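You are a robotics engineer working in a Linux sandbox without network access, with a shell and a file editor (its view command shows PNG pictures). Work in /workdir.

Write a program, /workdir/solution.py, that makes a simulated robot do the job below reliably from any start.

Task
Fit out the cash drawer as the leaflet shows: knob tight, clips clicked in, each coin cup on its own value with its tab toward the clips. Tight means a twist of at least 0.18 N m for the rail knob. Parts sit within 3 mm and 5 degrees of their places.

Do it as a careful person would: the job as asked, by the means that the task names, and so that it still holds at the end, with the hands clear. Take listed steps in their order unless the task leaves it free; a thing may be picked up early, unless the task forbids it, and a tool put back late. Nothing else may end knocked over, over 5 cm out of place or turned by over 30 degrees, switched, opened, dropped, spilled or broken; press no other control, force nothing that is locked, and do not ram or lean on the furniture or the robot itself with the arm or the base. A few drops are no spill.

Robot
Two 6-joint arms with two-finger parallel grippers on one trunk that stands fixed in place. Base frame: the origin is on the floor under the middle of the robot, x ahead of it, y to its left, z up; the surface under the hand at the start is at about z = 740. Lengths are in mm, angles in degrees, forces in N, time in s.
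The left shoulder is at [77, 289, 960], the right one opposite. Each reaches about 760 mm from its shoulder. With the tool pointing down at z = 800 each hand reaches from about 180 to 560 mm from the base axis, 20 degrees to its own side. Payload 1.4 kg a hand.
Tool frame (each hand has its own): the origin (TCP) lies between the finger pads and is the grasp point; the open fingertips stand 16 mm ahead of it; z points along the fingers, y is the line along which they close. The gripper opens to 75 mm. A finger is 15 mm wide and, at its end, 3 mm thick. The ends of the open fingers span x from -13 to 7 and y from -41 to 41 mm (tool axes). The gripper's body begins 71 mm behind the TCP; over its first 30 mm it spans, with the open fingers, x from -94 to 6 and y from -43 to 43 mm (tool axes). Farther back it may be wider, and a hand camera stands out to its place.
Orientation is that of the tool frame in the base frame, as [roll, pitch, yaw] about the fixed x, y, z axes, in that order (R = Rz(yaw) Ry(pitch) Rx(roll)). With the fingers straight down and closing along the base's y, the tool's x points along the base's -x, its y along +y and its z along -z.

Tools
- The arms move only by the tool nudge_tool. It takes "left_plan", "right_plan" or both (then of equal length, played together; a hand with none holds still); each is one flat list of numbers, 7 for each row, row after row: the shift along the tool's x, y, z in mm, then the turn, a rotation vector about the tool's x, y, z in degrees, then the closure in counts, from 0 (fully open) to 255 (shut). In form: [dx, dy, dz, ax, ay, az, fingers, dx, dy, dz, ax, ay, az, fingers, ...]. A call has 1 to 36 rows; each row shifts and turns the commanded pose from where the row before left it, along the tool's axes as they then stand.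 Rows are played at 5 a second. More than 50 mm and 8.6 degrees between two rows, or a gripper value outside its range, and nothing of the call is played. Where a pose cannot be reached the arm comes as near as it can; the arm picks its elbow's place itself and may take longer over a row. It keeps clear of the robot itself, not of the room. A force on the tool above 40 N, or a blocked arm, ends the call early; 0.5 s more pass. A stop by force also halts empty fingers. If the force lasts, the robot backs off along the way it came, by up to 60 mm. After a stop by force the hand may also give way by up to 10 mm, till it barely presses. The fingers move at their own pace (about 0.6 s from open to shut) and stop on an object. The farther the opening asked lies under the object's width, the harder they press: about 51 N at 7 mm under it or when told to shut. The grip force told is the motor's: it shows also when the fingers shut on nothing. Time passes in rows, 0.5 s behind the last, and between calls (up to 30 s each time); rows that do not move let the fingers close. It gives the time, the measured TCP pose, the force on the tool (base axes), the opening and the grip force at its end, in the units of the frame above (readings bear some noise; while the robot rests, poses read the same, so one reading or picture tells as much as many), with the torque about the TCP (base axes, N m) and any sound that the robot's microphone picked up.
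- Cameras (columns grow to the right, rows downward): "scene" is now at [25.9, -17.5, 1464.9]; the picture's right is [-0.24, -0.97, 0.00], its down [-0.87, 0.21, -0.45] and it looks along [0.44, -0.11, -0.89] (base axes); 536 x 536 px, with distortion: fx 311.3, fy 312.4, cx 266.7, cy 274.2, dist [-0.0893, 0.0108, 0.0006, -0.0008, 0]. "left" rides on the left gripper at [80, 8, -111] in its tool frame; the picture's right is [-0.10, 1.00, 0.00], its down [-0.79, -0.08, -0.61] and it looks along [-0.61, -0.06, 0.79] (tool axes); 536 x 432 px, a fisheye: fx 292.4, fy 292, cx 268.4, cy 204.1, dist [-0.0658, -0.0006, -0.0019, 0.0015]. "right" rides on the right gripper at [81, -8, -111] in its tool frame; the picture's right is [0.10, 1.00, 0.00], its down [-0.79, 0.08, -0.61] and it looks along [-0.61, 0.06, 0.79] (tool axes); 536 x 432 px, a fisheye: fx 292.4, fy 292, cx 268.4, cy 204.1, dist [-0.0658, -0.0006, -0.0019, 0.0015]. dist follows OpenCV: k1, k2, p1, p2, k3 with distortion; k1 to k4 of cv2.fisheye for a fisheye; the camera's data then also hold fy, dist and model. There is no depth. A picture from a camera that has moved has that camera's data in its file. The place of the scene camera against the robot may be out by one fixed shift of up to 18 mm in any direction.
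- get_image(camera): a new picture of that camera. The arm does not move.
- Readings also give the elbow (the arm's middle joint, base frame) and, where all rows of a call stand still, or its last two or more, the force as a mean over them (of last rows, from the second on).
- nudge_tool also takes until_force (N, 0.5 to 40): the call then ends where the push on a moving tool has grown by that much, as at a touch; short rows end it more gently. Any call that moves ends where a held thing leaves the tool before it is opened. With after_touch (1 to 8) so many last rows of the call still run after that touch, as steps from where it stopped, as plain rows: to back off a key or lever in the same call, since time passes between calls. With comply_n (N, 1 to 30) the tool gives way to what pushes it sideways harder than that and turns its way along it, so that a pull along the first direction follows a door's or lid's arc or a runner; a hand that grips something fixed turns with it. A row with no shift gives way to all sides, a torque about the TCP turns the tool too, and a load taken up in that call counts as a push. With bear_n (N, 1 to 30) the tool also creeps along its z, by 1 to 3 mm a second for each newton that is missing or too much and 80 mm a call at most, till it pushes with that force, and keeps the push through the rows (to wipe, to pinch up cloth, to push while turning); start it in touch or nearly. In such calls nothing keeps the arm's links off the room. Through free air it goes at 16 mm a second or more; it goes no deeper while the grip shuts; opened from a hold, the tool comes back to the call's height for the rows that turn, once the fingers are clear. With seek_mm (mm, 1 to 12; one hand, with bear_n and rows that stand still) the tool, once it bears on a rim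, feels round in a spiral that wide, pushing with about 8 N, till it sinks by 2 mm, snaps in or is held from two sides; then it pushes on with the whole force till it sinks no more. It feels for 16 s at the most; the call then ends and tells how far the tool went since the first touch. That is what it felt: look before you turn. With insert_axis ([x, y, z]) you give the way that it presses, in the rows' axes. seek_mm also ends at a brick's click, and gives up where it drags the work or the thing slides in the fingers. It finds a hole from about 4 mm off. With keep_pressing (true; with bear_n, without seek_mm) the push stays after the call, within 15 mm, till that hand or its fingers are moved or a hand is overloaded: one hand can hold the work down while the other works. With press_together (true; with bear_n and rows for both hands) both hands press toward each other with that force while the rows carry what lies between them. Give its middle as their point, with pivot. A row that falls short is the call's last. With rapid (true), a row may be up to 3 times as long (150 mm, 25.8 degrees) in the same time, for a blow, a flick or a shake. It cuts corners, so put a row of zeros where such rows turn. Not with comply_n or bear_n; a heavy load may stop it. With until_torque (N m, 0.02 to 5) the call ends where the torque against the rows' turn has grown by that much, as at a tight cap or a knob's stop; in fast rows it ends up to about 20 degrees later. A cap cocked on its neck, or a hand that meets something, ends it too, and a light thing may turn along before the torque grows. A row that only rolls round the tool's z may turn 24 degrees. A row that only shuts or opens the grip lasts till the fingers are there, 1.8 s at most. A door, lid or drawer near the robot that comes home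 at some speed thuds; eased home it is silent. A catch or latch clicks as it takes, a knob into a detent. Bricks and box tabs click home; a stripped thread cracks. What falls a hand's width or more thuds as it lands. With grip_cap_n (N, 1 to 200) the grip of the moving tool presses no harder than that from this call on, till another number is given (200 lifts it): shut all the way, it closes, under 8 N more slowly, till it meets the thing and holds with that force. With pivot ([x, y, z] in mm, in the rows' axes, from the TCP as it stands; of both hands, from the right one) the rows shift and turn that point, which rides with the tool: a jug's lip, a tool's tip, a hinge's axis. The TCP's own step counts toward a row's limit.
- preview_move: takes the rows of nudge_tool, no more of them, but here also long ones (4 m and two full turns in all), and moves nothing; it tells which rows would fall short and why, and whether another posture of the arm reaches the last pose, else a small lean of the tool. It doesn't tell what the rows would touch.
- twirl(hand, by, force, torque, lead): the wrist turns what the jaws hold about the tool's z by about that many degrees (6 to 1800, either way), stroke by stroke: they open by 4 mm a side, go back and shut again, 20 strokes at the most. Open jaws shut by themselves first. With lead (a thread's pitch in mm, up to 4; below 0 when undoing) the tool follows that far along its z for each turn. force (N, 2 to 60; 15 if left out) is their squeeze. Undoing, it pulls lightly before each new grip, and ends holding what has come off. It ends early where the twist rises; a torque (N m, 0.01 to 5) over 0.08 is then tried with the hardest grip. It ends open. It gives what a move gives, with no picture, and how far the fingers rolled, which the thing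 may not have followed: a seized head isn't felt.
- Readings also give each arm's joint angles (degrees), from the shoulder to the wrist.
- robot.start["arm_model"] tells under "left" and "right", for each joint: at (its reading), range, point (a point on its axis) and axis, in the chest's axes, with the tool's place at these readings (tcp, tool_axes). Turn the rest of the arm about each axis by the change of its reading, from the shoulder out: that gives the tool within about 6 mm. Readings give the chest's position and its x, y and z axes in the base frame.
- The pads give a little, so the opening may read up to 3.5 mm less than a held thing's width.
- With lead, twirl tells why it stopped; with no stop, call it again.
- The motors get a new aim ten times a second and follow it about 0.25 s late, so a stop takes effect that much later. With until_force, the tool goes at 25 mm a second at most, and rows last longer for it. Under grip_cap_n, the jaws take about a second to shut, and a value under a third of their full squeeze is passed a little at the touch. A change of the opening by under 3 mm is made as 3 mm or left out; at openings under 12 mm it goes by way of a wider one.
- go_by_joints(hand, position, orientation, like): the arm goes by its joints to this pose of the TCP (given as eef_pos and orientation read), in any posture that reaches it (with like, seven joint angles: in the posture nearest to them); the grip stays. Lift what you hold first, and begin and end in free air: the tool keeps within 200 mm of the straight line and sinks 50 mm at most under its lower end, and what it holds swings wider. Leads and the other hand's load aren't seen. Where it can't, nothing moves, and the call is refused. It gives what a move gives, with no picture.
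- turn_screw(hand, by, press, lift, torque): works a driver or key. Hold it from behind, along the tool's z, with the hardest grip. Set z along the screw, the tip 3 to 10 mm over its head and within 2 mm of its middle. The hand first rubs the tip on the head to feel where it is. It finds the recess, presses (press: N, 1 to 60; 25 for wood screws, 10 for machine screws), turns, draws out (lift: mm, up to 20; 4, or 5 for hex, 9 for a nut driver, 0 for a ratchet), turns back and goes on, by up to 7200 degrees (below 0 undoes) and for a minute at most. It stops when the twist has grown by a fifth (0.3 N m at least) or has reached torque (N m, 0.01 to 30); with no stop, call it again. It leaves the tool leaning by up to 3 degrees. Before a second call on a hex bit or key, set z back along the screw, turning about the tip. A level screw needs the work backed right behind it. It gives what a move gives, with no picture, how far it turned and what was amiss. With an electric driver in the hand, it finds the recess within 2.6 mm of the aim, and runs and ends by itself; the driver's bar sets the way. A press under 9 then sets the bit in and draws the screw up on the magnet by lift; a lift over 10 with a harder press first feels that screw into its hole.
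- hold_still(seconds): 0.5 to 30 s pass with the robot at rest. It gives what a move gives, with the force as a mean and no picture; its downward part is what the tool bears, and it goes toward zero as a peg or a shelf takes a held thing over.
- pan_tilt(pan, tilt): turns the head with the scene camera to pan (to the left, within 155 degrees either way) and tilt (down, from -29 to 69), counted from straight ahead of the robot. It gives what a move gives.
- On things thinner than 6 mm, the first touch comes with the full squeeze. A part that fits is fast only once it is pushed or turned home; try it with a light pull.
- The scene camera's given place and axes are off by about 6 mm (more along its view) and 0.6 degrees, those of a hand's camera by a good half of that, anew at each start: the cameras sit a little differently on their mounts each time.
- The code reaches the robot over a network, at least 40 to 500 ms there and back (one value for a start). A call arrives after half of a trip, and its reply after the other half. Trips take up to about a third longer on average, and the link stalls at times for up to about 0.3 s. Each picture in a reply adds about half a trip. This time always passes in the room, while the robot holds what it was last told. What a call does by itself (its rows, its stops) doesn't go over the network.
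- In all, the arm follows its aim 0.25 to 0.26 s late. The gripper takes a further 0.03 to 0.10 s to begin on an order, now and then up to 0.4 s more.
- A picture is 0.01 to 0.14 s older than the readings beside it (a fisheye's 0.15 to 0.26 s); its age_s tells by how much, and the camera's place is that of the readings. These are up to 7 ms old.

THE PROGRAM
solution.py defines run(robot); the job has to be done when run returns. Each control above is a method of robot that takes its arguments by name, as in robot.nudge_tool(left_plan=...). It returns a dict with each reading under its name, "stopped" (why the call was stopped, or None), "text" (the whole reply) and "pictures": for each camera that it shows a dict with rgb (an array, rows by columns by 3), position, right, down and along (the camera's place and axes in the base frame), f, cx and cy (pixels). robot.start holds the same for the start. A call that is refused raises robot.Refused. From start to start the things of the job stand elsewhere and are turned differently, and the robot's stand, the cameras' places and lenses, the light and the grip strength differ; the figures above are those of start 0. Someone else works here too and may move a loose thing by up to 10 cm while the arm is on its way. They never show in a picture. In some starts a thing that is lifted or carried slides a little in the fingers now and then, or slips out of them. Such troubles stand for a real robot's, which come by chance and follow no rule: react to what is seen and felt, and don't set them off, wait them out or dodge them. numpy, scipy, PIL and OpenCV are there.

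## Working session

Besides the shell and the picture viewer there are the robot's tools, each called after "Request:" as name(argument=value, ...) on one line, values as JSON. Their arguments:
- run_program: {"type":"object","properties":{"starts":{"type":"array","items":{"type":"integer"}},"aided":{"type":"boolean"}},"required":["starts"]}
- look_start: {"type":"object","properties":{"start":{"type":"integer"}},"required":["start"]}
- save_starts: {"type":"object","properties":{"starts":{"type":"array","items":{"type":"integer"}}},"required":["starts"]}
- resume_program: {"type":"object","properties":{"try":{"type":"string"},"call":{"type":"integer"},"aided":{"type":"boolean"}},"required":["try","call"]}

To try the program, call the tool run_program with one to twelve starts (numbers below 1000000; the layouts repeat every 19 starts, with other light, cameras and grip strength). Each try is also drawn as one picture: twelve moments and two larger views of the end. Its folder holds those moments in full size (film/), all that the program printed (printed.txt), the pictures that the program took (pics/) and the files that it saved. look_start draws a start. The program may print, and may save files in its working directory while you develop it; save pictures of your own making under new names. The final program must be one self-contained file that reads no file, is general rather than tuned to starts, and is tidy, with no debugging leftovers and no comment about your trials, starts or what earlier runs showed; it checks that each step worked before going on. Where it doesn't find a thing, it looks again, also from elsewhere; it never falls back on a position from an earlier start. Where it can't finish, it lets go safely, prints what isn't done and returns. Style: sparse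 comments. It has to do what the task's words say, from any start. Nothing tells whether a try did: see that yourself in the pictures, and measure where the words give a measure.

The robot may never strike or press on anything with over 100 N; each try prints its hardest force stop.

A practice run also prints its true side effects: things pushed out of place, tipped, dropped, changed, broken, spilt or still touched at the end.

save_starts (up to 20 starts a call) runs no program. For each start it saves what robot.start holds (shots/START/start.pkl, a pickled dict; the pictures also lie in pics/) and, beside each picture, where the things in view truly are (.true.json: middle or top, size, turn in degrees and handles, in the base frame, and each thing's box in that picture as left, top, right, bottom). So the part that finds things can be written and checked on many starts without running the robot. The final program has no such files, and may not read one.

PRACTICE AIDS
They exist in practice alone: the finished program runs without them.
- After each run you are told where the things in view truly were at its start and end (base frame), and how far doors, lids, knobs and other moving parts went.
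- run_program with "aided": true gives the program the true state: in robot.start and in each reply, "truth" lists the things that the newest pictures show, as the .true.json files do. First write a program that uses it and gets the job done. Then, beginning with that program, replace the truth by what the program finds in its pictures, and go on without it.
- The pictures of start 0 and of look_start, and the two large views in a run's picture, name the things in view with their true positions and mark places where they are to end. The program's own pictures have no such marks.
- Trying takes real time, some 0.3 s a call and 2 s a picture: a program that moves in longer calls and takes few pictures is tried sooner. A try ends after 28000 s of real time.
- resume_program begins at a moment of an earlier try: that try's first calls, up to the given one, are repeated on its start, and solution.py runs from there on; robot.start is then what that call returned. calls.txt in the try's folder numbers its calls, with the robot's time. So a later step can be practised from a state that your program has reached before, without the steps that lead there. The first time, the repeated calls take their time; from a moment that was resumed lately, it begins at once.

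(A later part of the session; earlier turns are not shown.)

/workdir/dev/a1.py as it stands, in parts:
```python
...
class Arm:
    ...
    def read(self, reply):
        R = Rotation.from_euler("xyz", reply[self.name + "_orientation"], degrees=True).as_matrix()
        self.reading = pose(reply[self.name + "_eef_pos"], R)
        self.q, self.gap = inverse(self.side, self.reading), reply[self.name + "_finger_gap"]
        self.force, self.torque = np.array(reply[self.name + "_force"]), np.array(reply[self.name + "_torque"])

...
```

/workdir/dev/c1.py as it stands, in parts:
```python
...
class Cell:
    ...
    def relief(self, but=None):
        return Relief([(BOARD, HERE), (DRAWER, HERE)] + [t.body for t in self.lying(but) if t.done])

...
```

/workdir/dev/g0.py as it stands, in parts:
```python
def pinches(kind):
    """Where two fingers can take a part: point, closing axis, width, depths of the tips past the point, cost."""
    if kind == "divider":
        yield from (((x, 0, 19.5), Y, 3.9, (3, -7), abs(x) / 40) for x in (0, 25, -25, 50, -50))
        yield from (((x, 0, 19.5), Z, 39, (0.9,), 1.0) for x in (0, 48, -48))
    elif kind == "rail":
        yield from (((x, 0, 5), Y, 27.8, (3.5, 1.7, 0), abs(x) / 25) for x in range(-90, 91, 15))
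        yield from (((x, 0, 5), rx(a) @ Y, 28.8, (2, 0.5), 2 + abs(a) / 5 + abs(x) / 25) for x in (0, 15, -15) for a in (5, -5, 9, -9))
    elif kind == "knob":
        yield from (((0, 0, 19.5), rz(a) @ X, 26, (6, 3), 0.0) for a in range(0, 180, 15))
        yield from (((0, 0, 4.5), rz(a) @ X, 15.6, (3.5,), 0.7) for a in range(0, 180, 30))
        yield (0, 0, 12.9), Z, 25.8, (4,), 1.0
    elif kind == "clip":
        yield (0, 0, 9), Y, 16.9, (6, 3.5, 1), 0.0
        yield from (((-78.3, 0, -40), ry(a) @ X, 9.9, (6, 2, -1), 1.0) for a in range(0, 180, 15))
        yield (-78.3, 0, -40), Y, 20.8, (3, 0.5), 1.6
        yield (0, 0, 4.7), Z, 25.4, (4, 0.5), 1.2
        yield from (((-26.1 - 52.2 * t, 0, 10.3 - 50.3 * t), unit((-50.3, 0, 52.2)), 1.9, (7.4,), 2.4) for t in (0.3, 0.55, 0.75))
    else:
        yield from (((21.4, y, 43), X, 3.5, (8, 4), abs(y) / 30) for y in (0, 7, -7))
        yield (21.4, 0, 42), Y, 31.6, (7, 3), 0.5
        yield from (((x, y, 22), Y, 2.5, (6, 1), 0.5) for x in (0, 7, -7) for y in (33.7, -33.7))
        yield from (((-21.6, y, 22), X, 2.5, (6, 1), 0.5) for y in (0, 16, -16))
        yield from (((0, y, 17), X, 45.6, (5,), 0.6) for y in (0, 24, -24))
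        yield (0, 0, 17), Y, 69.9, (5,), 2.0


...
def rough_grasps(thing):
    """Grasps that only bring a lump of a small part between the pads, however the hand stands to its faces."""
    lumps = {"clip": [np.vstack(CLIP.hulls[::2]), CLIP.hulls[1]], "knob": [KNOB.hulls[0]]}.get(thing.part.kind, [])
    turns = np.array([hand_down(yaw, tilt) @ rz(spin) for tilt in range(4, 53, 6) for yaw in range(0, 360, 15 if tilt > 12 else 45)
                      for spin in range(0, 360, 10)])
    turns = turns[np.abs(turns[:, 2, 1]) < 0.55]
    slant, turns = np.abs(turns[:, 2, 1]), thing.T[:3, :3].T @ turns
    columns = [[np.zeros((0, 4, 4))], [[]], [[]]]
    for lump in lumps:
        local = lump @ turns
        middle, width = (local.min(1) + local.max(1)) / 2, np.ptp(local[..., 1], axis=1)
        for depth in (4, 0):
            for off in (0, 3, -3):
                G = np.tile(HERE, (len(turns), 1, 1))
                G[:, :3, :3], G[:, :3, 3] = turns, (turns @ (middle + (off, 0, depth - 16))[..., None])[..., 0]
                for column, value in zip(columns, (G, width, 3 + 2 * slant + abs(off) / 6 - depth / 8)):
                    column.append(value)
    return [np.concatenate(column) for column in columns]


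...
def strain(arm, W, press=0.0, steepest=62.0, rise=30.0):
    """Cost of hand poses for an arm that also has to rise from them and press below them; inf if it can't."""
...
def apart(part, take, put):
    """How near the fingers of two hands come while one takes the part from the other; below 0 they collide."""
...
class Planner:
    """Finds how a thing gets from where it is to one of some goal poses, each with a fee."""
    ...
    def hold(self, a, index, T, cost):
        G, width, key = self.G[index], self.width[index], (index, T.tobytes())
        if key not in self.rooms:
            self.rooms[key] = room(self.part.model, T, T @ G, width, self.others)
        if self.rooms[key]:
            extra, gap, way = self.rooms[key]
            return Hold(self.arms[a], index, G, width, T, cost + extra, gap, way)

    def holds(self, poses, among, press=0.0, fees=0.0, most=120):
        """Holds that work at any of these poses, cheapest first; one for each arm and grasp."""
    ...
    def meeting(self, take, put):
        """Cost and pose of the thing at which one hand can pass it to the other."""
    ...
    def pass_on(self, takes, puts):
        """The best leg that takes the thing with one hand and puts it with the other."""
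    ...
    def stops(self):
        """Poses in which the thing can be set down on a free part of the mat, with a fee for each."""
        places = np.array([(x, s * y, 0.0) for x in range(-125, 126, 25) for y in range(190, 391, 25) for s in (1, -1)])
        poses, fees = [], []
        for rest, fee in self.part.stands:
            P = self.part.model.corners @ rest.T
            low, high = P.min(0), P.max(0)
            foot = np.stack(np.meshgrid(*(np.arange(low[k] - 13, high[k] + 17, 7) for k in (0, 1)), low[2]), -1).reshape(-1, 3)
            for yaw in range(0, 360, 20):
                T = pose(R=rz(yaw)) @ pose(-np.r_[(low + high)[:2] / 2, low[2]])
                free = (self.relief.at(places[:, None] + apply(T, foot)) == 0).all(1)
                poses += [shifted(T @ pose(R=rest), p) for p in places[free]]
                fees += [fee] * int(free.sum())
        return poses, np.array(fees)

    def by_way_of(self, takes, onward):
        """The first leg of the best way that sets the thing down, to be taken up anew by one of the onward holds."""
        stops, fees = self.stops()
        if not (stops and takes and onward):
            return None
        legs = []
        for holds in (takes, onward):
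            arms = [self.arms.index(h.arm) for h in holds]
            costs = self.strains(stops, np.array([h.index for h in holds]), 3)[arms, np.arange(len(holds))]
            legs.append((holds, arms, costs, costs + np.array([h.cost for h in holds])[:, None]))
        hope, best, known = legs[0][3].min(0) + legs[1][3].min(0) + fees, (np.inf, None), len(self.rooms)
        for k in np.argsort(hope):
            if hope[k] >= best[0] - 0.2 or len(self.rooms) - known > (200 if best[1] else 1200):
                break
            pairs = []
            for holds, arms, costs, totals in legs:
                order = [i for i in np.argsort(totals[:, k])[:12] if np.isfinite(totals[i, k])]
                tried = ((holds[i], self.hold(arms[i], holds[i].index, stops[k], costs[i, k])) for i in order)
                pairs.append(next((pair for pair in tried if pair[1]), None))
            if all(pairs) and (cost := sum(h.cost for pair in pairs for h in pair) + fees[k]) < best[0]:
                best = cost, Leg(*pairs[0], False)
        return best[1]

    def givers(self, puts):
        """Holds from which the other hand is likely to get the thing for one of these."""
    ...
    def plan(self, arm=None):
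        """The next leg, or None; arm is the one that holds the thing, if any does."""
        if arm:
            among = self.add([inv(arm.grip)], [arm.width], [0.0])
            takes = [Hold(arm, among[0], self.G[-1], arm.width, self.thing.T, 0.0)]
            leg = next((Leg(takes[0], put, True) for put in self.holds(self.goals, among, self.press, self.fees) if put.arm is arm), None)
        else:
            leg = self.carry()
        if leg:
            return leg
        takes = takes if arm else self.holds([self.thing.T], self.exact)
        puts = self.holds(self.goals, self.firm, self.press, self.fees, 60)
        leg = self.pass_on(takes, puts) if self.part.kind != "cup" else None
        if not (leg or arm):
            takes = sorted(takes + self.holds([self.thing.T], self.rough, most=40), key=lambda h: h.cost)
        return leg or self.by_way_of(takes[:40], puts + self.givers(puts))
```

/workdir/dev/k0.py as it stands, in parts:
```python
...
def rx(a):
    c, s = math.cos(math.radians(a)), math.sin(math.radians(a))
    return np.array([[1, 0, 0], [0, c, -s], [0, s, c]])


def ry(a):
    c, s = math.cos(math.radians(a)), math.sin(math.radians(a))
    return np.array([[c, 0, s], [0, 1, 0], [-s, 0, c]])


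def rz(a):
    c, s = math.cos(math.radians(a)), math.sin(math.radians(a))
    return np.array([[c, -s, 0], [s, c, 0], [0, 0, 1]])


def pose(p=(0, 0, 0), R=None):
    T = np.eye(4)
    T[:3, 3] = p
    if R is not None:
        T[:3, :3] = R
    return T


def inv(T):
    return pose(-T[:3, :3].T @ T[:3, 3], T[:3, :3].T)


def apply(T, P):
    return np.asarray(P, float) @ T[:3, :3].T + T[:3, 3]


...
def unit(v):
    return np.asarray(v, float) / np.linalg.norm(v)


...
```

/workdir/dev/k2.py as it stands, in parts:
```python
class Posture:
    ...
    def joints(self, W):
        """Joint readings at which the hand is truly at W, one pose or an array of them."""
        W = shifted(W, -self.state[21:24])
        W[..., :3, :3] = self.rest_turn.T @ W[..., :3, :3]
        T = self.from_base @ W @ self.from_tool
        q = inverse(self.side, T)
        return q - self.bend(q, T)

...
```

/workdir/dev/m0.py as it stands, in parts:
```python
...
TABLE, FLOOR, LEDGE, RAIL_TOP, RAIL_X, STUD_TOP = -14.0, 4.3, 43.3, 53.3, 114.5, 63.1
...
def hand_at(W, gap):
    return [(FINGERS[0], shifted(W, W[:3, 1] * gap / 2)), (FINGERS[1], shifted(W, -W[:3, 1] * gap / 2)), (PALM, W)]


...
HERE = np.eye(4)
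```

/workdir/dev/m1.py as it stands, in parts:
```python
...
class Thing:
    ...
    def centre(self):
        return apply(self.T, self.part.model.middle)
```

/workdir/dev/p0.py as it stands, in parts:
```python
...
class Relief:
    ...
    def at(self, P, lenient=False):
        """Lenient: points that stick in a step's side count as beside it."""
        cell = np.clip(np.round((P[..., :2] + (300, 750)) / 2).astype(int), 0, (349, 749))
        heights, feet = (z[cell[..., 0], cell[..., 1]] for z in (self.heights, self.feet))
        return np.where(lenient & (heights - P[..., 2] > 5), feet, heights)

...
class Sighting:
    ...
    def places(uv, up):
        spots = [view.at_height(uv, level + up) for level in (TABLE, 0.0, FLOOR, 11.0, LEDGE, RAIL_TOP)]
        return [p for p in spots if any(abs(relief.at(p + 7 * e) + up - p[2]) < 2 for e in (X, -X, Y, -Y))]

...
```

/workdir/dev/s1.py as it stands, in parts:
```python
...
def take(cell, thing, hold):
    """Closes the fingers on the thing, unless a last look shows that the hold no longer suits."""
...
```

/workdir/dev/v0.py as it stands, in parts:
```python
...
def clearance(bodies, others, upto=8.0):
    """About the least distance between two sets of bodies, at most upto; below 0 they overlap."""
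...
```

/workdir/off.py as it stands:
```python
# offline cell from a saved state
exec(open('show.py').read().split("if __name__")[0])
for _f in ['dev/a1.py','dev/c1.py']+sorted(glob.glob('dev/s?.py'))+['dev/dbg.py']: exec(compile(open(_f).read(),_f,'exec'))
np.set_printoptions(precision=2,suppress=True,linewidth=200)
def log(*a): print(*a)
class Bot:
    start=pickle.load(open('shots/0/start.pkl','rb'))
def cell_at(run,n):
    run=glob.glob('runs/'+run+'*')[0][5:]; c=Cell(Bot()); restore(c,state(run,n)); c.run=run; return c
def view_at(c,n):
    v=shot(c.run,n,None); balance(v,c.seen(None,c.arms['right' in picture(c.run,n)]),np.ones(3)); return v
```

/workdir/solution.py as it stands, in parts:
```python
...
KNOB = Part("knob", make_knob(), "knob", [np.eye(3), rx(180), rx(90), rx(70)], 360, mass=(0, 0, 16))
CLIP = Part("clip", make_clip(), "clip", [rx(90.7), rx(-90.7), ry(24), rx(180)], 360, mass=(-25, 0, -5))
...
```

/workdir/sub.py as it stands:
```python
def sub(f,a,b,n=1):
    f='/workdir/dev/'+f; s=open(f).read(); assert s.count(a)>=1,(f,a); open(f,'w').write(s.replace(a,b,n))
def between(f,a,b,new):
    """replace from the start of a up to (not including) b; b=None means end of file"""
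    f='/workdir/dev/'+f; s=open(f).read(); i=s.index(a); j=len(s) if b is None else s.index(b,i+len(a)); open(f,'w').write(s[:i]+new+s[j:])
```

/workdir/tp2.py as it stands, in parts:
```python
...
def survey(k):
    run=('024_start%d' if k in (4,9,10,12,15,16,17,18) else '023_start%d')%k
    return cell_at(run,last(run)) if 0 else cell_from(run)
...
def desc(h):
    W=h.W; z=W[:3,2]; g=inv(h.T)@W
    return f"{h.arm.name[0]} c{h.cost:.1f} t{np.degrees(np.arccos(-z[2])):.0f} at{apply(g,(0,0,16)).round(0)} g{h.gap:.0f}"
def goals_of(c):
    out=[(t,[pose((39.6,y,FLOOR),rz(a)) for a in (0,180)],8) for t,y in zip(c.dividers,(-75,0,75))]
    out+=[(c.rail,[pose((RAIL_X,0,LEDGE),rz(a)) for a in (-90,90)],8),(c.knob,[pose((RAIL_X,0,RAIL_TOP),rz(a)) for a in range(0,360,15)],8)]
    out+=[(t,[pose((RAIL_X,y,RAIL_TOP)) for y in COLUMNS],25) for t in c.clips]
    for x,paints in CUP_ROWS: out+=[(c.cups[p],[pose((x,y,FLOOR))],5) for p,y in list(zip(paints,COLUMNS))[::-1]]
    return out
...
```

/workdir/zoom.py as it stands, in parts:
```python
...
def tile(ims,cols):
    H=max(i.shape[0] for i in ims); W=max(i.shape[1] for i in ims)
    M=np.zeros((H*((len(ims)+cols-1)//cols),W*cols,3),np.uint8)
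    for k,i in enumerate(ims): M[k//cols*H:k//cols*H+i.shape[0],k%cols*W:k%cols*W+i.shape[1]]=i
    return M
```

```bash
cd /workdir; grep -A22 "===== rail" runs/015_start3/log.txt | grep " go " | head -3 | cut -c1-150; grep -A22 "===== divider" runs/015_start3/log.txt | grep " go " | head -3 | cut -c1-150; python - <<'EOF'
from sub import *
sub('g0.py','''        yield from (((x, 0, 5), rx(a) @ Y, 28.8, (2, 0.5), 2 + abs(a) / 5 + abs(x) / 25) for x in (0, 15, -15) for a in (5, -5, 9, -9))
''','''        for a in (4, -4, 8, -8, 12, -12):
            yield from (((x, 0, 5), rx(a) @ Y, 28.8, (1, -1), 1 + abs(a) / 4 + abs(x) / 25) for x in range(-45, 46, 15))
''')
sub('g0.py','''        yield (0, 0, 17), Y, 69.9, (5,), 2.0
''','''        yield from (((x, y, 14.75), Z, 29.5, (5,), 1.0) for x, y in ((-19, 0), (0, 31), (0, -31)))
''')
between('g0.py','''    lumps = {"clip"''','''    turns = np.array''','''    lumps = [(KNOB.hulls[0], 40, 0)] * (thing.part is KNOB)
    if thing.part is CLIP:
        lumps = [(np.vstack(CLIP.hulls[::2]), 40, 0), (CLIP.hulls[1], 40, 0)]
        lumps += [(np.array([(-26.1 - 52.2 * u, y, 10.3 - 50.3 * u) for u in (t - 0.1, t + 0.1) for y in (6, -6)]), 8, 1.9)
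                  for t in (0.15, 0.35, 0.6)]
''')
sub('g0.py','''    for lump in lumps:
        local = lump @ turns
        middle, width = (local.min(1) + local.max(1)) / 2, np.ptp(local[..., 1], axis=1)
        for depth in (4, 0):
            for off in (0, 3, -3):
                G = np.tile(HERE, (len(turns), 1, 1))
                G[:, :3, :3], G[:, :3, 3] = turns, (turns @ (middle + (off, 0, depth - 16))[..., None])[..., 0]
                for column, value in zip(columns, (G, width, 3 + 2 * slant + abs(off) / 6 - depth / 8)):
                    column.append(value)
''','''    for lump, widest, wire in lumps:
        local = lump @ turns
        middle, width = (local.min(1) + local.max(1)) / 2, np.ptp(local[..., 1], axis=1)
        for depth in (4, 0):
            for off in (0,) if wire else (0, 3, -3):
                G = np.tile(HERE, (len(turns), 1, 1))
                G[:, :3, :3], G[:, :3, 3] = turns, (turns @ (middle + (off, 0, depth - 16))[..., None])[..., 0]
                for column, value in zip(columns, (G, width + wire, 3 + 2 * slant + abs(off) / 6 - depth / 8 + wire / 3)):
                    column.append(value[width < widest])
''')
between('g0.py','''        places = np.array([(x, s * y, 0.0)''','''                poses += [shifted''','''        places = np.array([(x, s * y, 0.0) for x in range(-135, 136, 18) for y in range(190, 407, 18) for s in (1, -1)])
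        poses, fees = [], []
        for rest, fee in self.part.stands:
            P = self.part.model.corners @ rest.T
            low, high, hull = P.min(0), P.max(0), cv2.convexHull(P[:, :2].astype(np.float32))
            foot = np.array([(x, y, low[2]) for x in np.arange(low[0] - 10, high[0] + 14, 5) for y in np.arange(low[1] - 10, high[1] + 14, 5)
                             if cv2.pointPolygonTest(hull, (x, y), True) > -11])
            for yaw in range(0, 360, 20):
                T = pose(R=rz(yaw)) @ pose(-np.r_[(low + high)[:2] / 2, low[2]])
                free = np.flatnonzero((self.relief.at(places[:, None] + apply(T, foot)) == 0).all(1))
                free = free[::1 + len(free) // 16]
''')
sub('g0.py','fees += [fee] * int(free.sum())','fees += [fee] * len(free)')
between('g0.py','''        leg = self.pass_on(takes, puts) if''',None,'''        if self.part.kind != "cup" and (leg := self.pass_on(takes, puts)):
            return leg
        firsts = sorted(takes + ([] if arm else self.holds([self.thing.T], self.rough, most=60)), key=lambda h: h.cost)[:60]
        stops, fees = self.stops()
        return (self.by_way_of(firsts, stops, fees, puts + self.givers(puts)) or self.pass_on(takes, puts)
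                or self.by_way_of(firsts, stops, fees, self.holds(stops[:40:4], self.exact, most=200)))
''')
sub('g0.py','''    def by_way_of(self, takes, onward):''','''    def by_way_of(self, takes, stops, fees, onward):''')
sub('g0.py','''        stops, fees = self.stops()
        if not (stops''','''        if not (stops''')
EOF
(python tp3.py 0 2 4 5 > /tmp/a.txt 2>&1 &  python tp3.py 7 8 9 14 > /tmp/b.txt 2>&1; wait); sleep 3; cat /tmp/a.txt /tmp/b.txt | grep -v " cup .* y-*[0-9]*$"
```

```text
142 #93 go 30 [0. 0. 0.] is [-3.9  3.4 31. ] F [-9.7  3.9 -3.6] M [0.9 0.1 0.6] gap 27.2
144 #95 go 23 [0. 0. 0.] is [ 1.1 -0.9 20.7] F [12.3 -6.  -0.5] M [0.2 0.9 0.5] gap 27.5
145 #96 go 13.8 [0. 0. 0.] is [-0.9 -0.4 11.8] F [10.2 -5.3 -2.3] M [0.7 0.8 0.5] gap 27.5
54 #35 go 49 [-2.8  0.   0. ] is [-3.6  3.9 49.9] F [-1.9  1.7  1.1] M [ 1.5 -0.3  0.1] gap 2.9
55 #37 go 42 [-2.8  0.   0. ] is [-3.9  0.2 42.4] F [-4.8  7.5  0. ] M [0.4 0.7 0. ] gap 2.9
56 #38 go 33.0 [-2.8  0.   0. ] is [-3.7 -2.  31.3] F [ 4.7 -6.7 -0.2] M [ 0.7  1.  -1.1] gap 2.9
== layout 0 [ 372. -139.]
   clip [104. 450.  -4.] 1.5s l c3.9 t57 at[-42.   7.  -5.] g18 -> r c0.3 t0 at[0. 0. 3.] g33 PASS y-112
== layout 2 [471.   4.]
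   rail [  0. 400.  13.] 0.3s l c4.4 t45 at[-31.  -0.   6.] g45 -> l c2.2 t45 at[-31.  -0.   6.] g45 y0
   clip [158. 176.   5.] 4.9s l c3.2 t38 at[3. 2. 5.] g41 -> l c1.3 t53 at[3. 2. 5.] g41 STOP [-27. 348.] up[ 0. -1. -0.]
   clip [-63. 334.  10.] 4.6s l c1.2 t1 at[-78.   6. -40.] g26 -> l c0.1 t1 at[-78.   6. -40.] g26 STOP [ 12. 353.] up[ 0. -1. -0.]
   clip [-27. 352.  10.] 6.3s l c1.1 t1 at[-78.   6. -40.] g26 -> l c0.1 t1 at[-78.   6. -40.] g26 STOP [ 12. 353.] up[ 0. -1. -0.]
   purple cup [ 147. -228.   26.] 1.9s r c1.0 t22 at[20. -0. 39.] g48 -> r c0.2 t23 at[20. -0. 39.] g48 STOP [-117. -226.] up[0. 0. 1.]
== layout 4 [413. -29.]
   clip [182.  41.   1.] 5.8s l c6.4 t40 at[-57.   0. -20.] g23 ROUGH -> l c0.8 t33 at[-57.   0. -20.] g23 STOP [ 57. 201.] up[ 0. -1. -0.]
   clip [ 27. 226.  10.] 1.7s l c1.1 t1 at[-78.   6. -40.] g26 -> r c0.5 t15 at[2. 0. 3.] g33 PASS y-112
   clip [125. 198.   9.] 0.7s l c2.8 t24 at[-78.  -1. -40.] g19 -> r c2.5 t22 at[2. 0. 3.] g26 PASS y-38
== layout 5 [463.  14.]
   rail [  0. 400.  13.] 0.3s l c3.8 t45 at[-16.  -0.   6.] g45 -> l c1.9 t45 at[-16.  -0.   6.] g45 y0
   clip [182.  99.  -0.] 3.8s l c4.2 t34 at[4. 0. 5.] g47 ROUGH -> l c1.6 t34 at[4. 0. 5.] g40 STOP [-45. 365.] up[-0.4  0.   0.9]
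   clip [-82. 352.  12.] 0.2s l c0.5 t36 at[ 5. -0.  6.] g33 -> l c1.9 t60 at[5. 0. 6.] g33 y-112
   red cup [ 183. -378.   21.] 1.3s r c0.5 t36 at[21. -6. 38.] g20 -> r c1.3 t52 at[21. -6. 38.] g20 STOP [-81. 208.] up[0. 0. 1.]
== layout 7 [475. -34.]
   rail [ -0. 400.  13.] 3.2s l c0.6 t38 at[ 2. -0.  2.] g44 -> r c6.1 t38 at[46. -0.  6.] g45 PASS y0
   clip [100. 344.  32.] 4.7s NONE !!!!!!
   yellow cup [ 138. -364.   25.] 1.6s r c0.4 t30 at[21. -4. 36.] g20 -> r c0.6 t30 at[21. -4. 36.] g20 STOP [  -9. -262.] up[0. 0. 1.]
== layout 8 [414. -97.]
   clip [177.  -5.   3.] 4.7s r c3.5 t16 at[-1. -0.  8.] g47 ROUGH -> r c0.4 t23 at[-1. -0.  8.] g47 STOP [-92. 260.] up[ 0. -1. -0.]
   clip [-99. 298.  10.] 1.7s l c1.2 t1 at[-78.   6. -40.] g26 -> r c0.4 t8 at[0. 0. 6.] g33 PASS y-112
   clip [ 33. 205.   9.] 1.8s l c1.1 t1 at[-78.   6. -40.] g26 -> r c2.3 t15 at[2. 0. 3.] g26 PASS y-38
   purple cup [ 180. -414.   18.] 1.4s r c0.3 t27 at[21. -6. 37.] g20 -> r c0.8 t45 at[21. -6. 37.] g20 STOP [ -45. -244.] up[0. 0. 1.]
== layout 9 [ 417. -149.]
   clip [170.  31.   3.] 5.5s r c4.6 t28 at[1. 1. 7.] g43 ROUGH -> r c1.3 t27 at[1. 1. 7.] g43 STOP [ 57. 201.] up[ 0. -1. -0.]
   clip [ 27. 226.  10.] 1.6s l c1.2 t1 at[-78.   6. -40.] g26 -> r c0.5 t15 at[2. 0. 3.] g33 PASS y-112
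== layout 14 [427.  20.]
   clip [176. 211.   4.] 3.7s l c4.8 t22 at[-1. -0.  8.] g47 ROUGH -> l c1.3 t45 at[-1. -0.  8.] g47 STOP [-34. 376.] up[-0.4  0.   0.9]
   clip [-64. 351.  12.] 0.1s l c0.4 t28 at[5. 0. 5.] g33 -> l c1.6 t53 at[5. 0. 5.] g33 y-112
```

```bash
cd /workdir; cat > t2.py <<'EOF'
__name__='x'
exec(open('tp2.py').read())
from collections import Counter
c=survey(2)
for t,goals,press in goals_of(c)[:5]: t.T=goals[0]; t.done=True
t=max(c.clips,key=lambda t:t.centre[0]); t.T=pose((-27,348,8.45),rx(-90.7))
P=Planner(c,t,[pose((RAIL_X,-112.5,RAIL_TOP))]); takes=P.holds([t.T],P.exact); puts=P.holds(P.goals,P.firm,22)
print(len(takes),[desc(h) for h in puts[:8]],len(puts))
for put in puts[:3]:
    r=[(apart(CLIP,a,put),a) for a in takes if a.width<10]
    print(Counter(round(x) for x,_ in r))
    print([round(P.meeting(a,put)[0],1) for x,a in r if x>0][:30])
a=[a for a in takes if a.width<10][0]; put=puts[0]
for first, second in ((0, 0), (0, 15), (15, 0), (0, 40), (40, 0)):
    one = hand_at(a.G @ pose((0, 0, -first)), a.width + 12 * (second == 0)); two = hand_at(put.G @ pose((0, 0, -second)), put.width + 16 * (first == 0))
    print(clearance(one,two,30),clearance(one[2:],two[2:],30),clearance(one[:2]+two[:2],[(CLIP.model,HERE)],1))
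EOF
python t2.py | cut -c1-400
```

```text
120 ['r c0.9 t30 at[3. 0. 4.] g33', 'r c0.9 t30 at[2. 0. 6.] g33', 'r c1.0 t30 at[1. 0. 8.] g33', 'r c1.1 t38 at[4. 0. 4.] g33', 'r c1.1 t22 at[2. 0. 3.] g33', 'r c1.1 t22 at[1. 0. 6.] g33', 'r c1.1 t38 at[2. 0. 6.] g33', 'r c1.2 t38 at[1. 0. 8.] g33'] 21
Counter({30: 85, -1: 11, 20: 2, 27: 1, 24: 1, 29: 1, 22: 1, 21: 1, 10: 1})
[inf, inf, inf, inf, inf, inf, inf, inf, inf, inf, inf, inf, inf, inf, inf, inf, inf, inf, inf, inf, inf, inf, inf, inf, inf, inf, inf, inf, inf, inf]
Counter({30: 86, -1: 11, 21: 2, 27: 1, 20: 1, 24: 1, 22: 1, 10: 1})
[inf, inf, inf, inf, inf, inf, inf, inf, inf, inf, inf, inf, inf, inf, inf, inf, inf, inf, inf, inf, inf, inf, inf, inf, inf, inf, inf, inf, inf, inf]
Counter({30: 86, -1: 11, 21: 2, 27: 1, 20: 1, 25: 1, 22: 1, 10: 1})
[inf, inf, inf, inf, inf, inf, inf, inf, inf, inf, inf, inf, inf, inf, inf, inf, inf, inf, inf, inf, inf, inf, inf, inf, inf, inf, inf, inf, inf, inf]
30 30 1
30 30 -0.11343750357627869
30 30 0.0
30 30 -0.11343750357627869
30 30 0.0
```

```bash
cd /workdir; cat >> t2.py <<'EOF'
def meet(take,put,xs,ys,zs,yaws,rolls):
        left, right = (take.G, put.G)[::take.arm.side]
        across = unit(right[:3, 2] - left[:3, 2])
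        ahead = unit(left[:3, 2] + right[:3, 2])
        frame = pose((left[:3, 3] + right[:3, 3]) / 2, np.c_[ahead, across, np.cross(ahead, across)])
        par=[(x,y,z,dip,yaw,roll) for dip in range(0, 360, 15) for yaw in yaws for roll in rolls for x in xs for y in ys for z in zs]
        poses = c.trunk[1] @ np.array([pose((x, y, z), rz(yaw) @ rx(roll) @ ry(dip)) for x,y,z,dip,yaw,roll in par]) @ inv(frame)
        cs = [np.maximum(*(strain(hold.arm, poses @ hold.G @ pose((0, 0, -back)), 0, 100, 0) for back in (0, 50))) for hold in (take, put)]
        k=np.argmin(sum(cs)); print(take.arm.name,[np.isfinite(x).sum() for x in cs],sum(cs)[k].round(1),par[k],[h.arm.posture.joints(poses[k]@h.G).round(0) for h in (take,put)])
print()
for a in [a for a in takes if a.width<10 and apart(CLIP,a,put)>0][:40:6]:
    meet(a,put,(330,380,430),(0,),(900,),(0,20,-20),(0,20,-20))
    meet(a,put,(280,330,380,430),(0,80,-80),(900,980),(0,20,-20,40,-40),(0,20,-20,40,-40))
EOF
python t2.py | tail -14| cut -c1-250
```

```text
left [np.int64(11), np.int64(52)] inf (330, 0, 900, 0, 0, 0) [array([ -47.,   43.,  159., -112.,    2., -181.]), array([  51.,   73.,  147., -132.,   -6.,  179.])]
left [np.int64(1384), np.int64(1753)] 2.5 (280, -80, 900, 75, -20, -40) [array([ -39.,   41.,  137.,  -81.,  -60., -109.]), array([ 67.,  -3., 128.,  46., -10., 103.])]
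left [np.int64(0), np.int64(10)] inf (330, 0, 900, 0, 0, 0) [array([ -46.,   44.,  162., -115.,    3.,  164.]), array([  47.,   72.,  148., -132.,   -4., -167.])]
left [np.int64(927), np.int64(1455)] 1.9 (330, -80, 900, 75, 40, 20) [array([ -59.,   21.,  100.,   37.,   15., -107.]), array([   7.,   34.,  118.,   64.,   57., -108.])]
left [np.int64(88), np.int64(52)] inf (330, 0, 900, 0, 0, 0) [array([ -52.,   41.,  160., -110.,    8., -151.]), array([  51.,   73.,  147., -132.,   -6.,  179.])]
left [np.int64(2128), np.int64(1750)] 1.7 (280, -80, 900, 75, -20, -40) [array([-39.,  36., 138., -75., -60., -79.]), array([ 67.,  -3., 128.,  46., -10., 103.])]
left [np.int64(0), np.int64(0)] inf (330, 0, 900, 0, 0, 0) [array([ -46.,   45.,  163., -118.,    5.,  165.]), array([  45.,   71.,  148., -132.,   -3., -159.])]
left [np.int64(883), np.int64(1324)] 1.4 (280, -80, 900, 75, 40, 20) [array([-66.,  17., 105.,  40.,  17., -99.]), array([   8.,   28.,  131.,   54.,   57., -104.])]
left [np.int64(84), np.int64(31)] inf (330, 0, 900, 0, 0, 0) [array([ -50.,   42.,  162., -114.,    2., -152.]), array([  43.,   72.,  147., -132.,    5., -168.])]
left [np.int64(2097), np.int64(1811)] 1.6 (280, -80, 900, 60, 40, 20) [array([-70.,  20., 103.,  33.,  29., -66.]), array([   8.,   34.,  136.,   45.,   70., -100.])]
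left [np.int64(0), np.int64(10)] inf (330, 0, 900, 0, 0, 0) [array([ -46.,   44.,  163., -116.,    3.,  164.]), array([  46.,   72.,  148., -132.,   -3., -167.])]
left [np.int64(916), np.int64(1457)] 1.9 (330, -80, 900, 75, 40, 20) [array([ -59.,   21.,  100.,   37.,   15., -107.]), array([   7.,   35.,  118.,   63.,   57., -108.])]
left [np.int64(87), np.int64(52)] inf (330, 0, 900, 0, 0, 0) [array([ -52.,   41.,  160., -110.,    8., -151.]), array([  50.,   73.,  147., -132.,   -6.,  179.])]
left [np.int64(2120), np.int64(1750)] 1.7 (280, -80, 900, 75, -20, -40) [array([-38.,  35., 138., -76., -60., -79.]), array([ 67.,  -4., 129.,  46., -10., 103.])]
```

```bash
cd /workdir; grep -n "red cup" runs/024_start4/log.txt | cut -c1-260; grep -n "white cup" runs/024_start12/log.txt | cut -c1-260;  grep -n "purple cup" runs/023_start8/log.txt | cut -c1-260; grep -h SOUND runs/0*/log.txt | cut -d' ' -f3- | sort | uniq -c | head; grep -h STOP runs/0*/log.txt | cut -d' ' -f3- | cut -c1-200 | sort | uniq -c | head
```

```text
26:44 #23 glimpse red cup <0.84 sup0.70 n35 col0.86 bl0.12 sh1.00 [ 156.5 -346.6   33.1] r[-170.7  -45.7  -15.3]>
43:69 #29 track red cup <0.72 sup0.84 n103 col0.87 bl0.32 sh1.00 [ 159.9 -346.4   36.4] r[174.2  43.9   3.2]>
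44:69 #29 detect red cup <0.72 sup0.84 n103 col0.87 bl0.32 sh1.00 [ 159.9 -346.4   36.4] r[174.2  43.9   3.2]> <0.74 sup0.59 n312 col1.00 bl0.25 sh1.00 [ 159.9 -346.4   -0.4] r[   0.     0.2 -151.5]>
65:86 #36 THING red cup True [ 159.9 -346.4   36.4] r[174.2  43.9   3.2]
20:39 #23 glimpse white cup <0.89 sup0.71 n38 col0.91 bl0.10 sh1.00 [ 125.2 -409.7   34.2] r[79.9 44.2 45.5]>
38:61 #29 track white cup <0.45 sup0.40 n68 col0.70 bl0.12 sh0.85 [ 127.3 -419.    38. ] r[87.7 40.3 57.5]>
39:61 #29 detect white cup <0.45 sup0.40 n68 col0.70 bl0.12 sh0.85 [ 127.3 -419.    38. ] r[87.7 40.3 57.5]> <0.79 sup0.67 n183 col0.96 bl0.10 sh0.86 [ 158.4 -433.1   -7.4] r[-2.7 -1.1 57.6]>
52:72 #33 THING white cup True [ 158.4 -433.1   -7.4] r[-2.7 -1.1 57.6]
30:43 #23 glimpse purple cup <0.74 sup0.78 n52 col0.77 bl0.11 sh1.00 [ 169.4 -413.6   -0. ] r[14.  15.5 81.7]>
32:55 #25 detect purple cup <0.84 sup0.72 n291 col0.98 bl0.10 sh1.00 [ 171.8 -413.9   -6.1] r[13.5 14.9 82.1]>
65:104 #40 THING purple cup True [ 171.8 -413.9   -6.1] r[13.5 14.9 82.1]
      1 SOUND heard: snap
      1 SOUND heard: thud
      1 STOP left stopped in row 4 (left hand): the torque grew by the amount asked; the commanded pose is now the measured one
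      1 STOP left stopped in row 5 (left hand): the torque grew by the amount asked; the commanded pose is now the measured one
```

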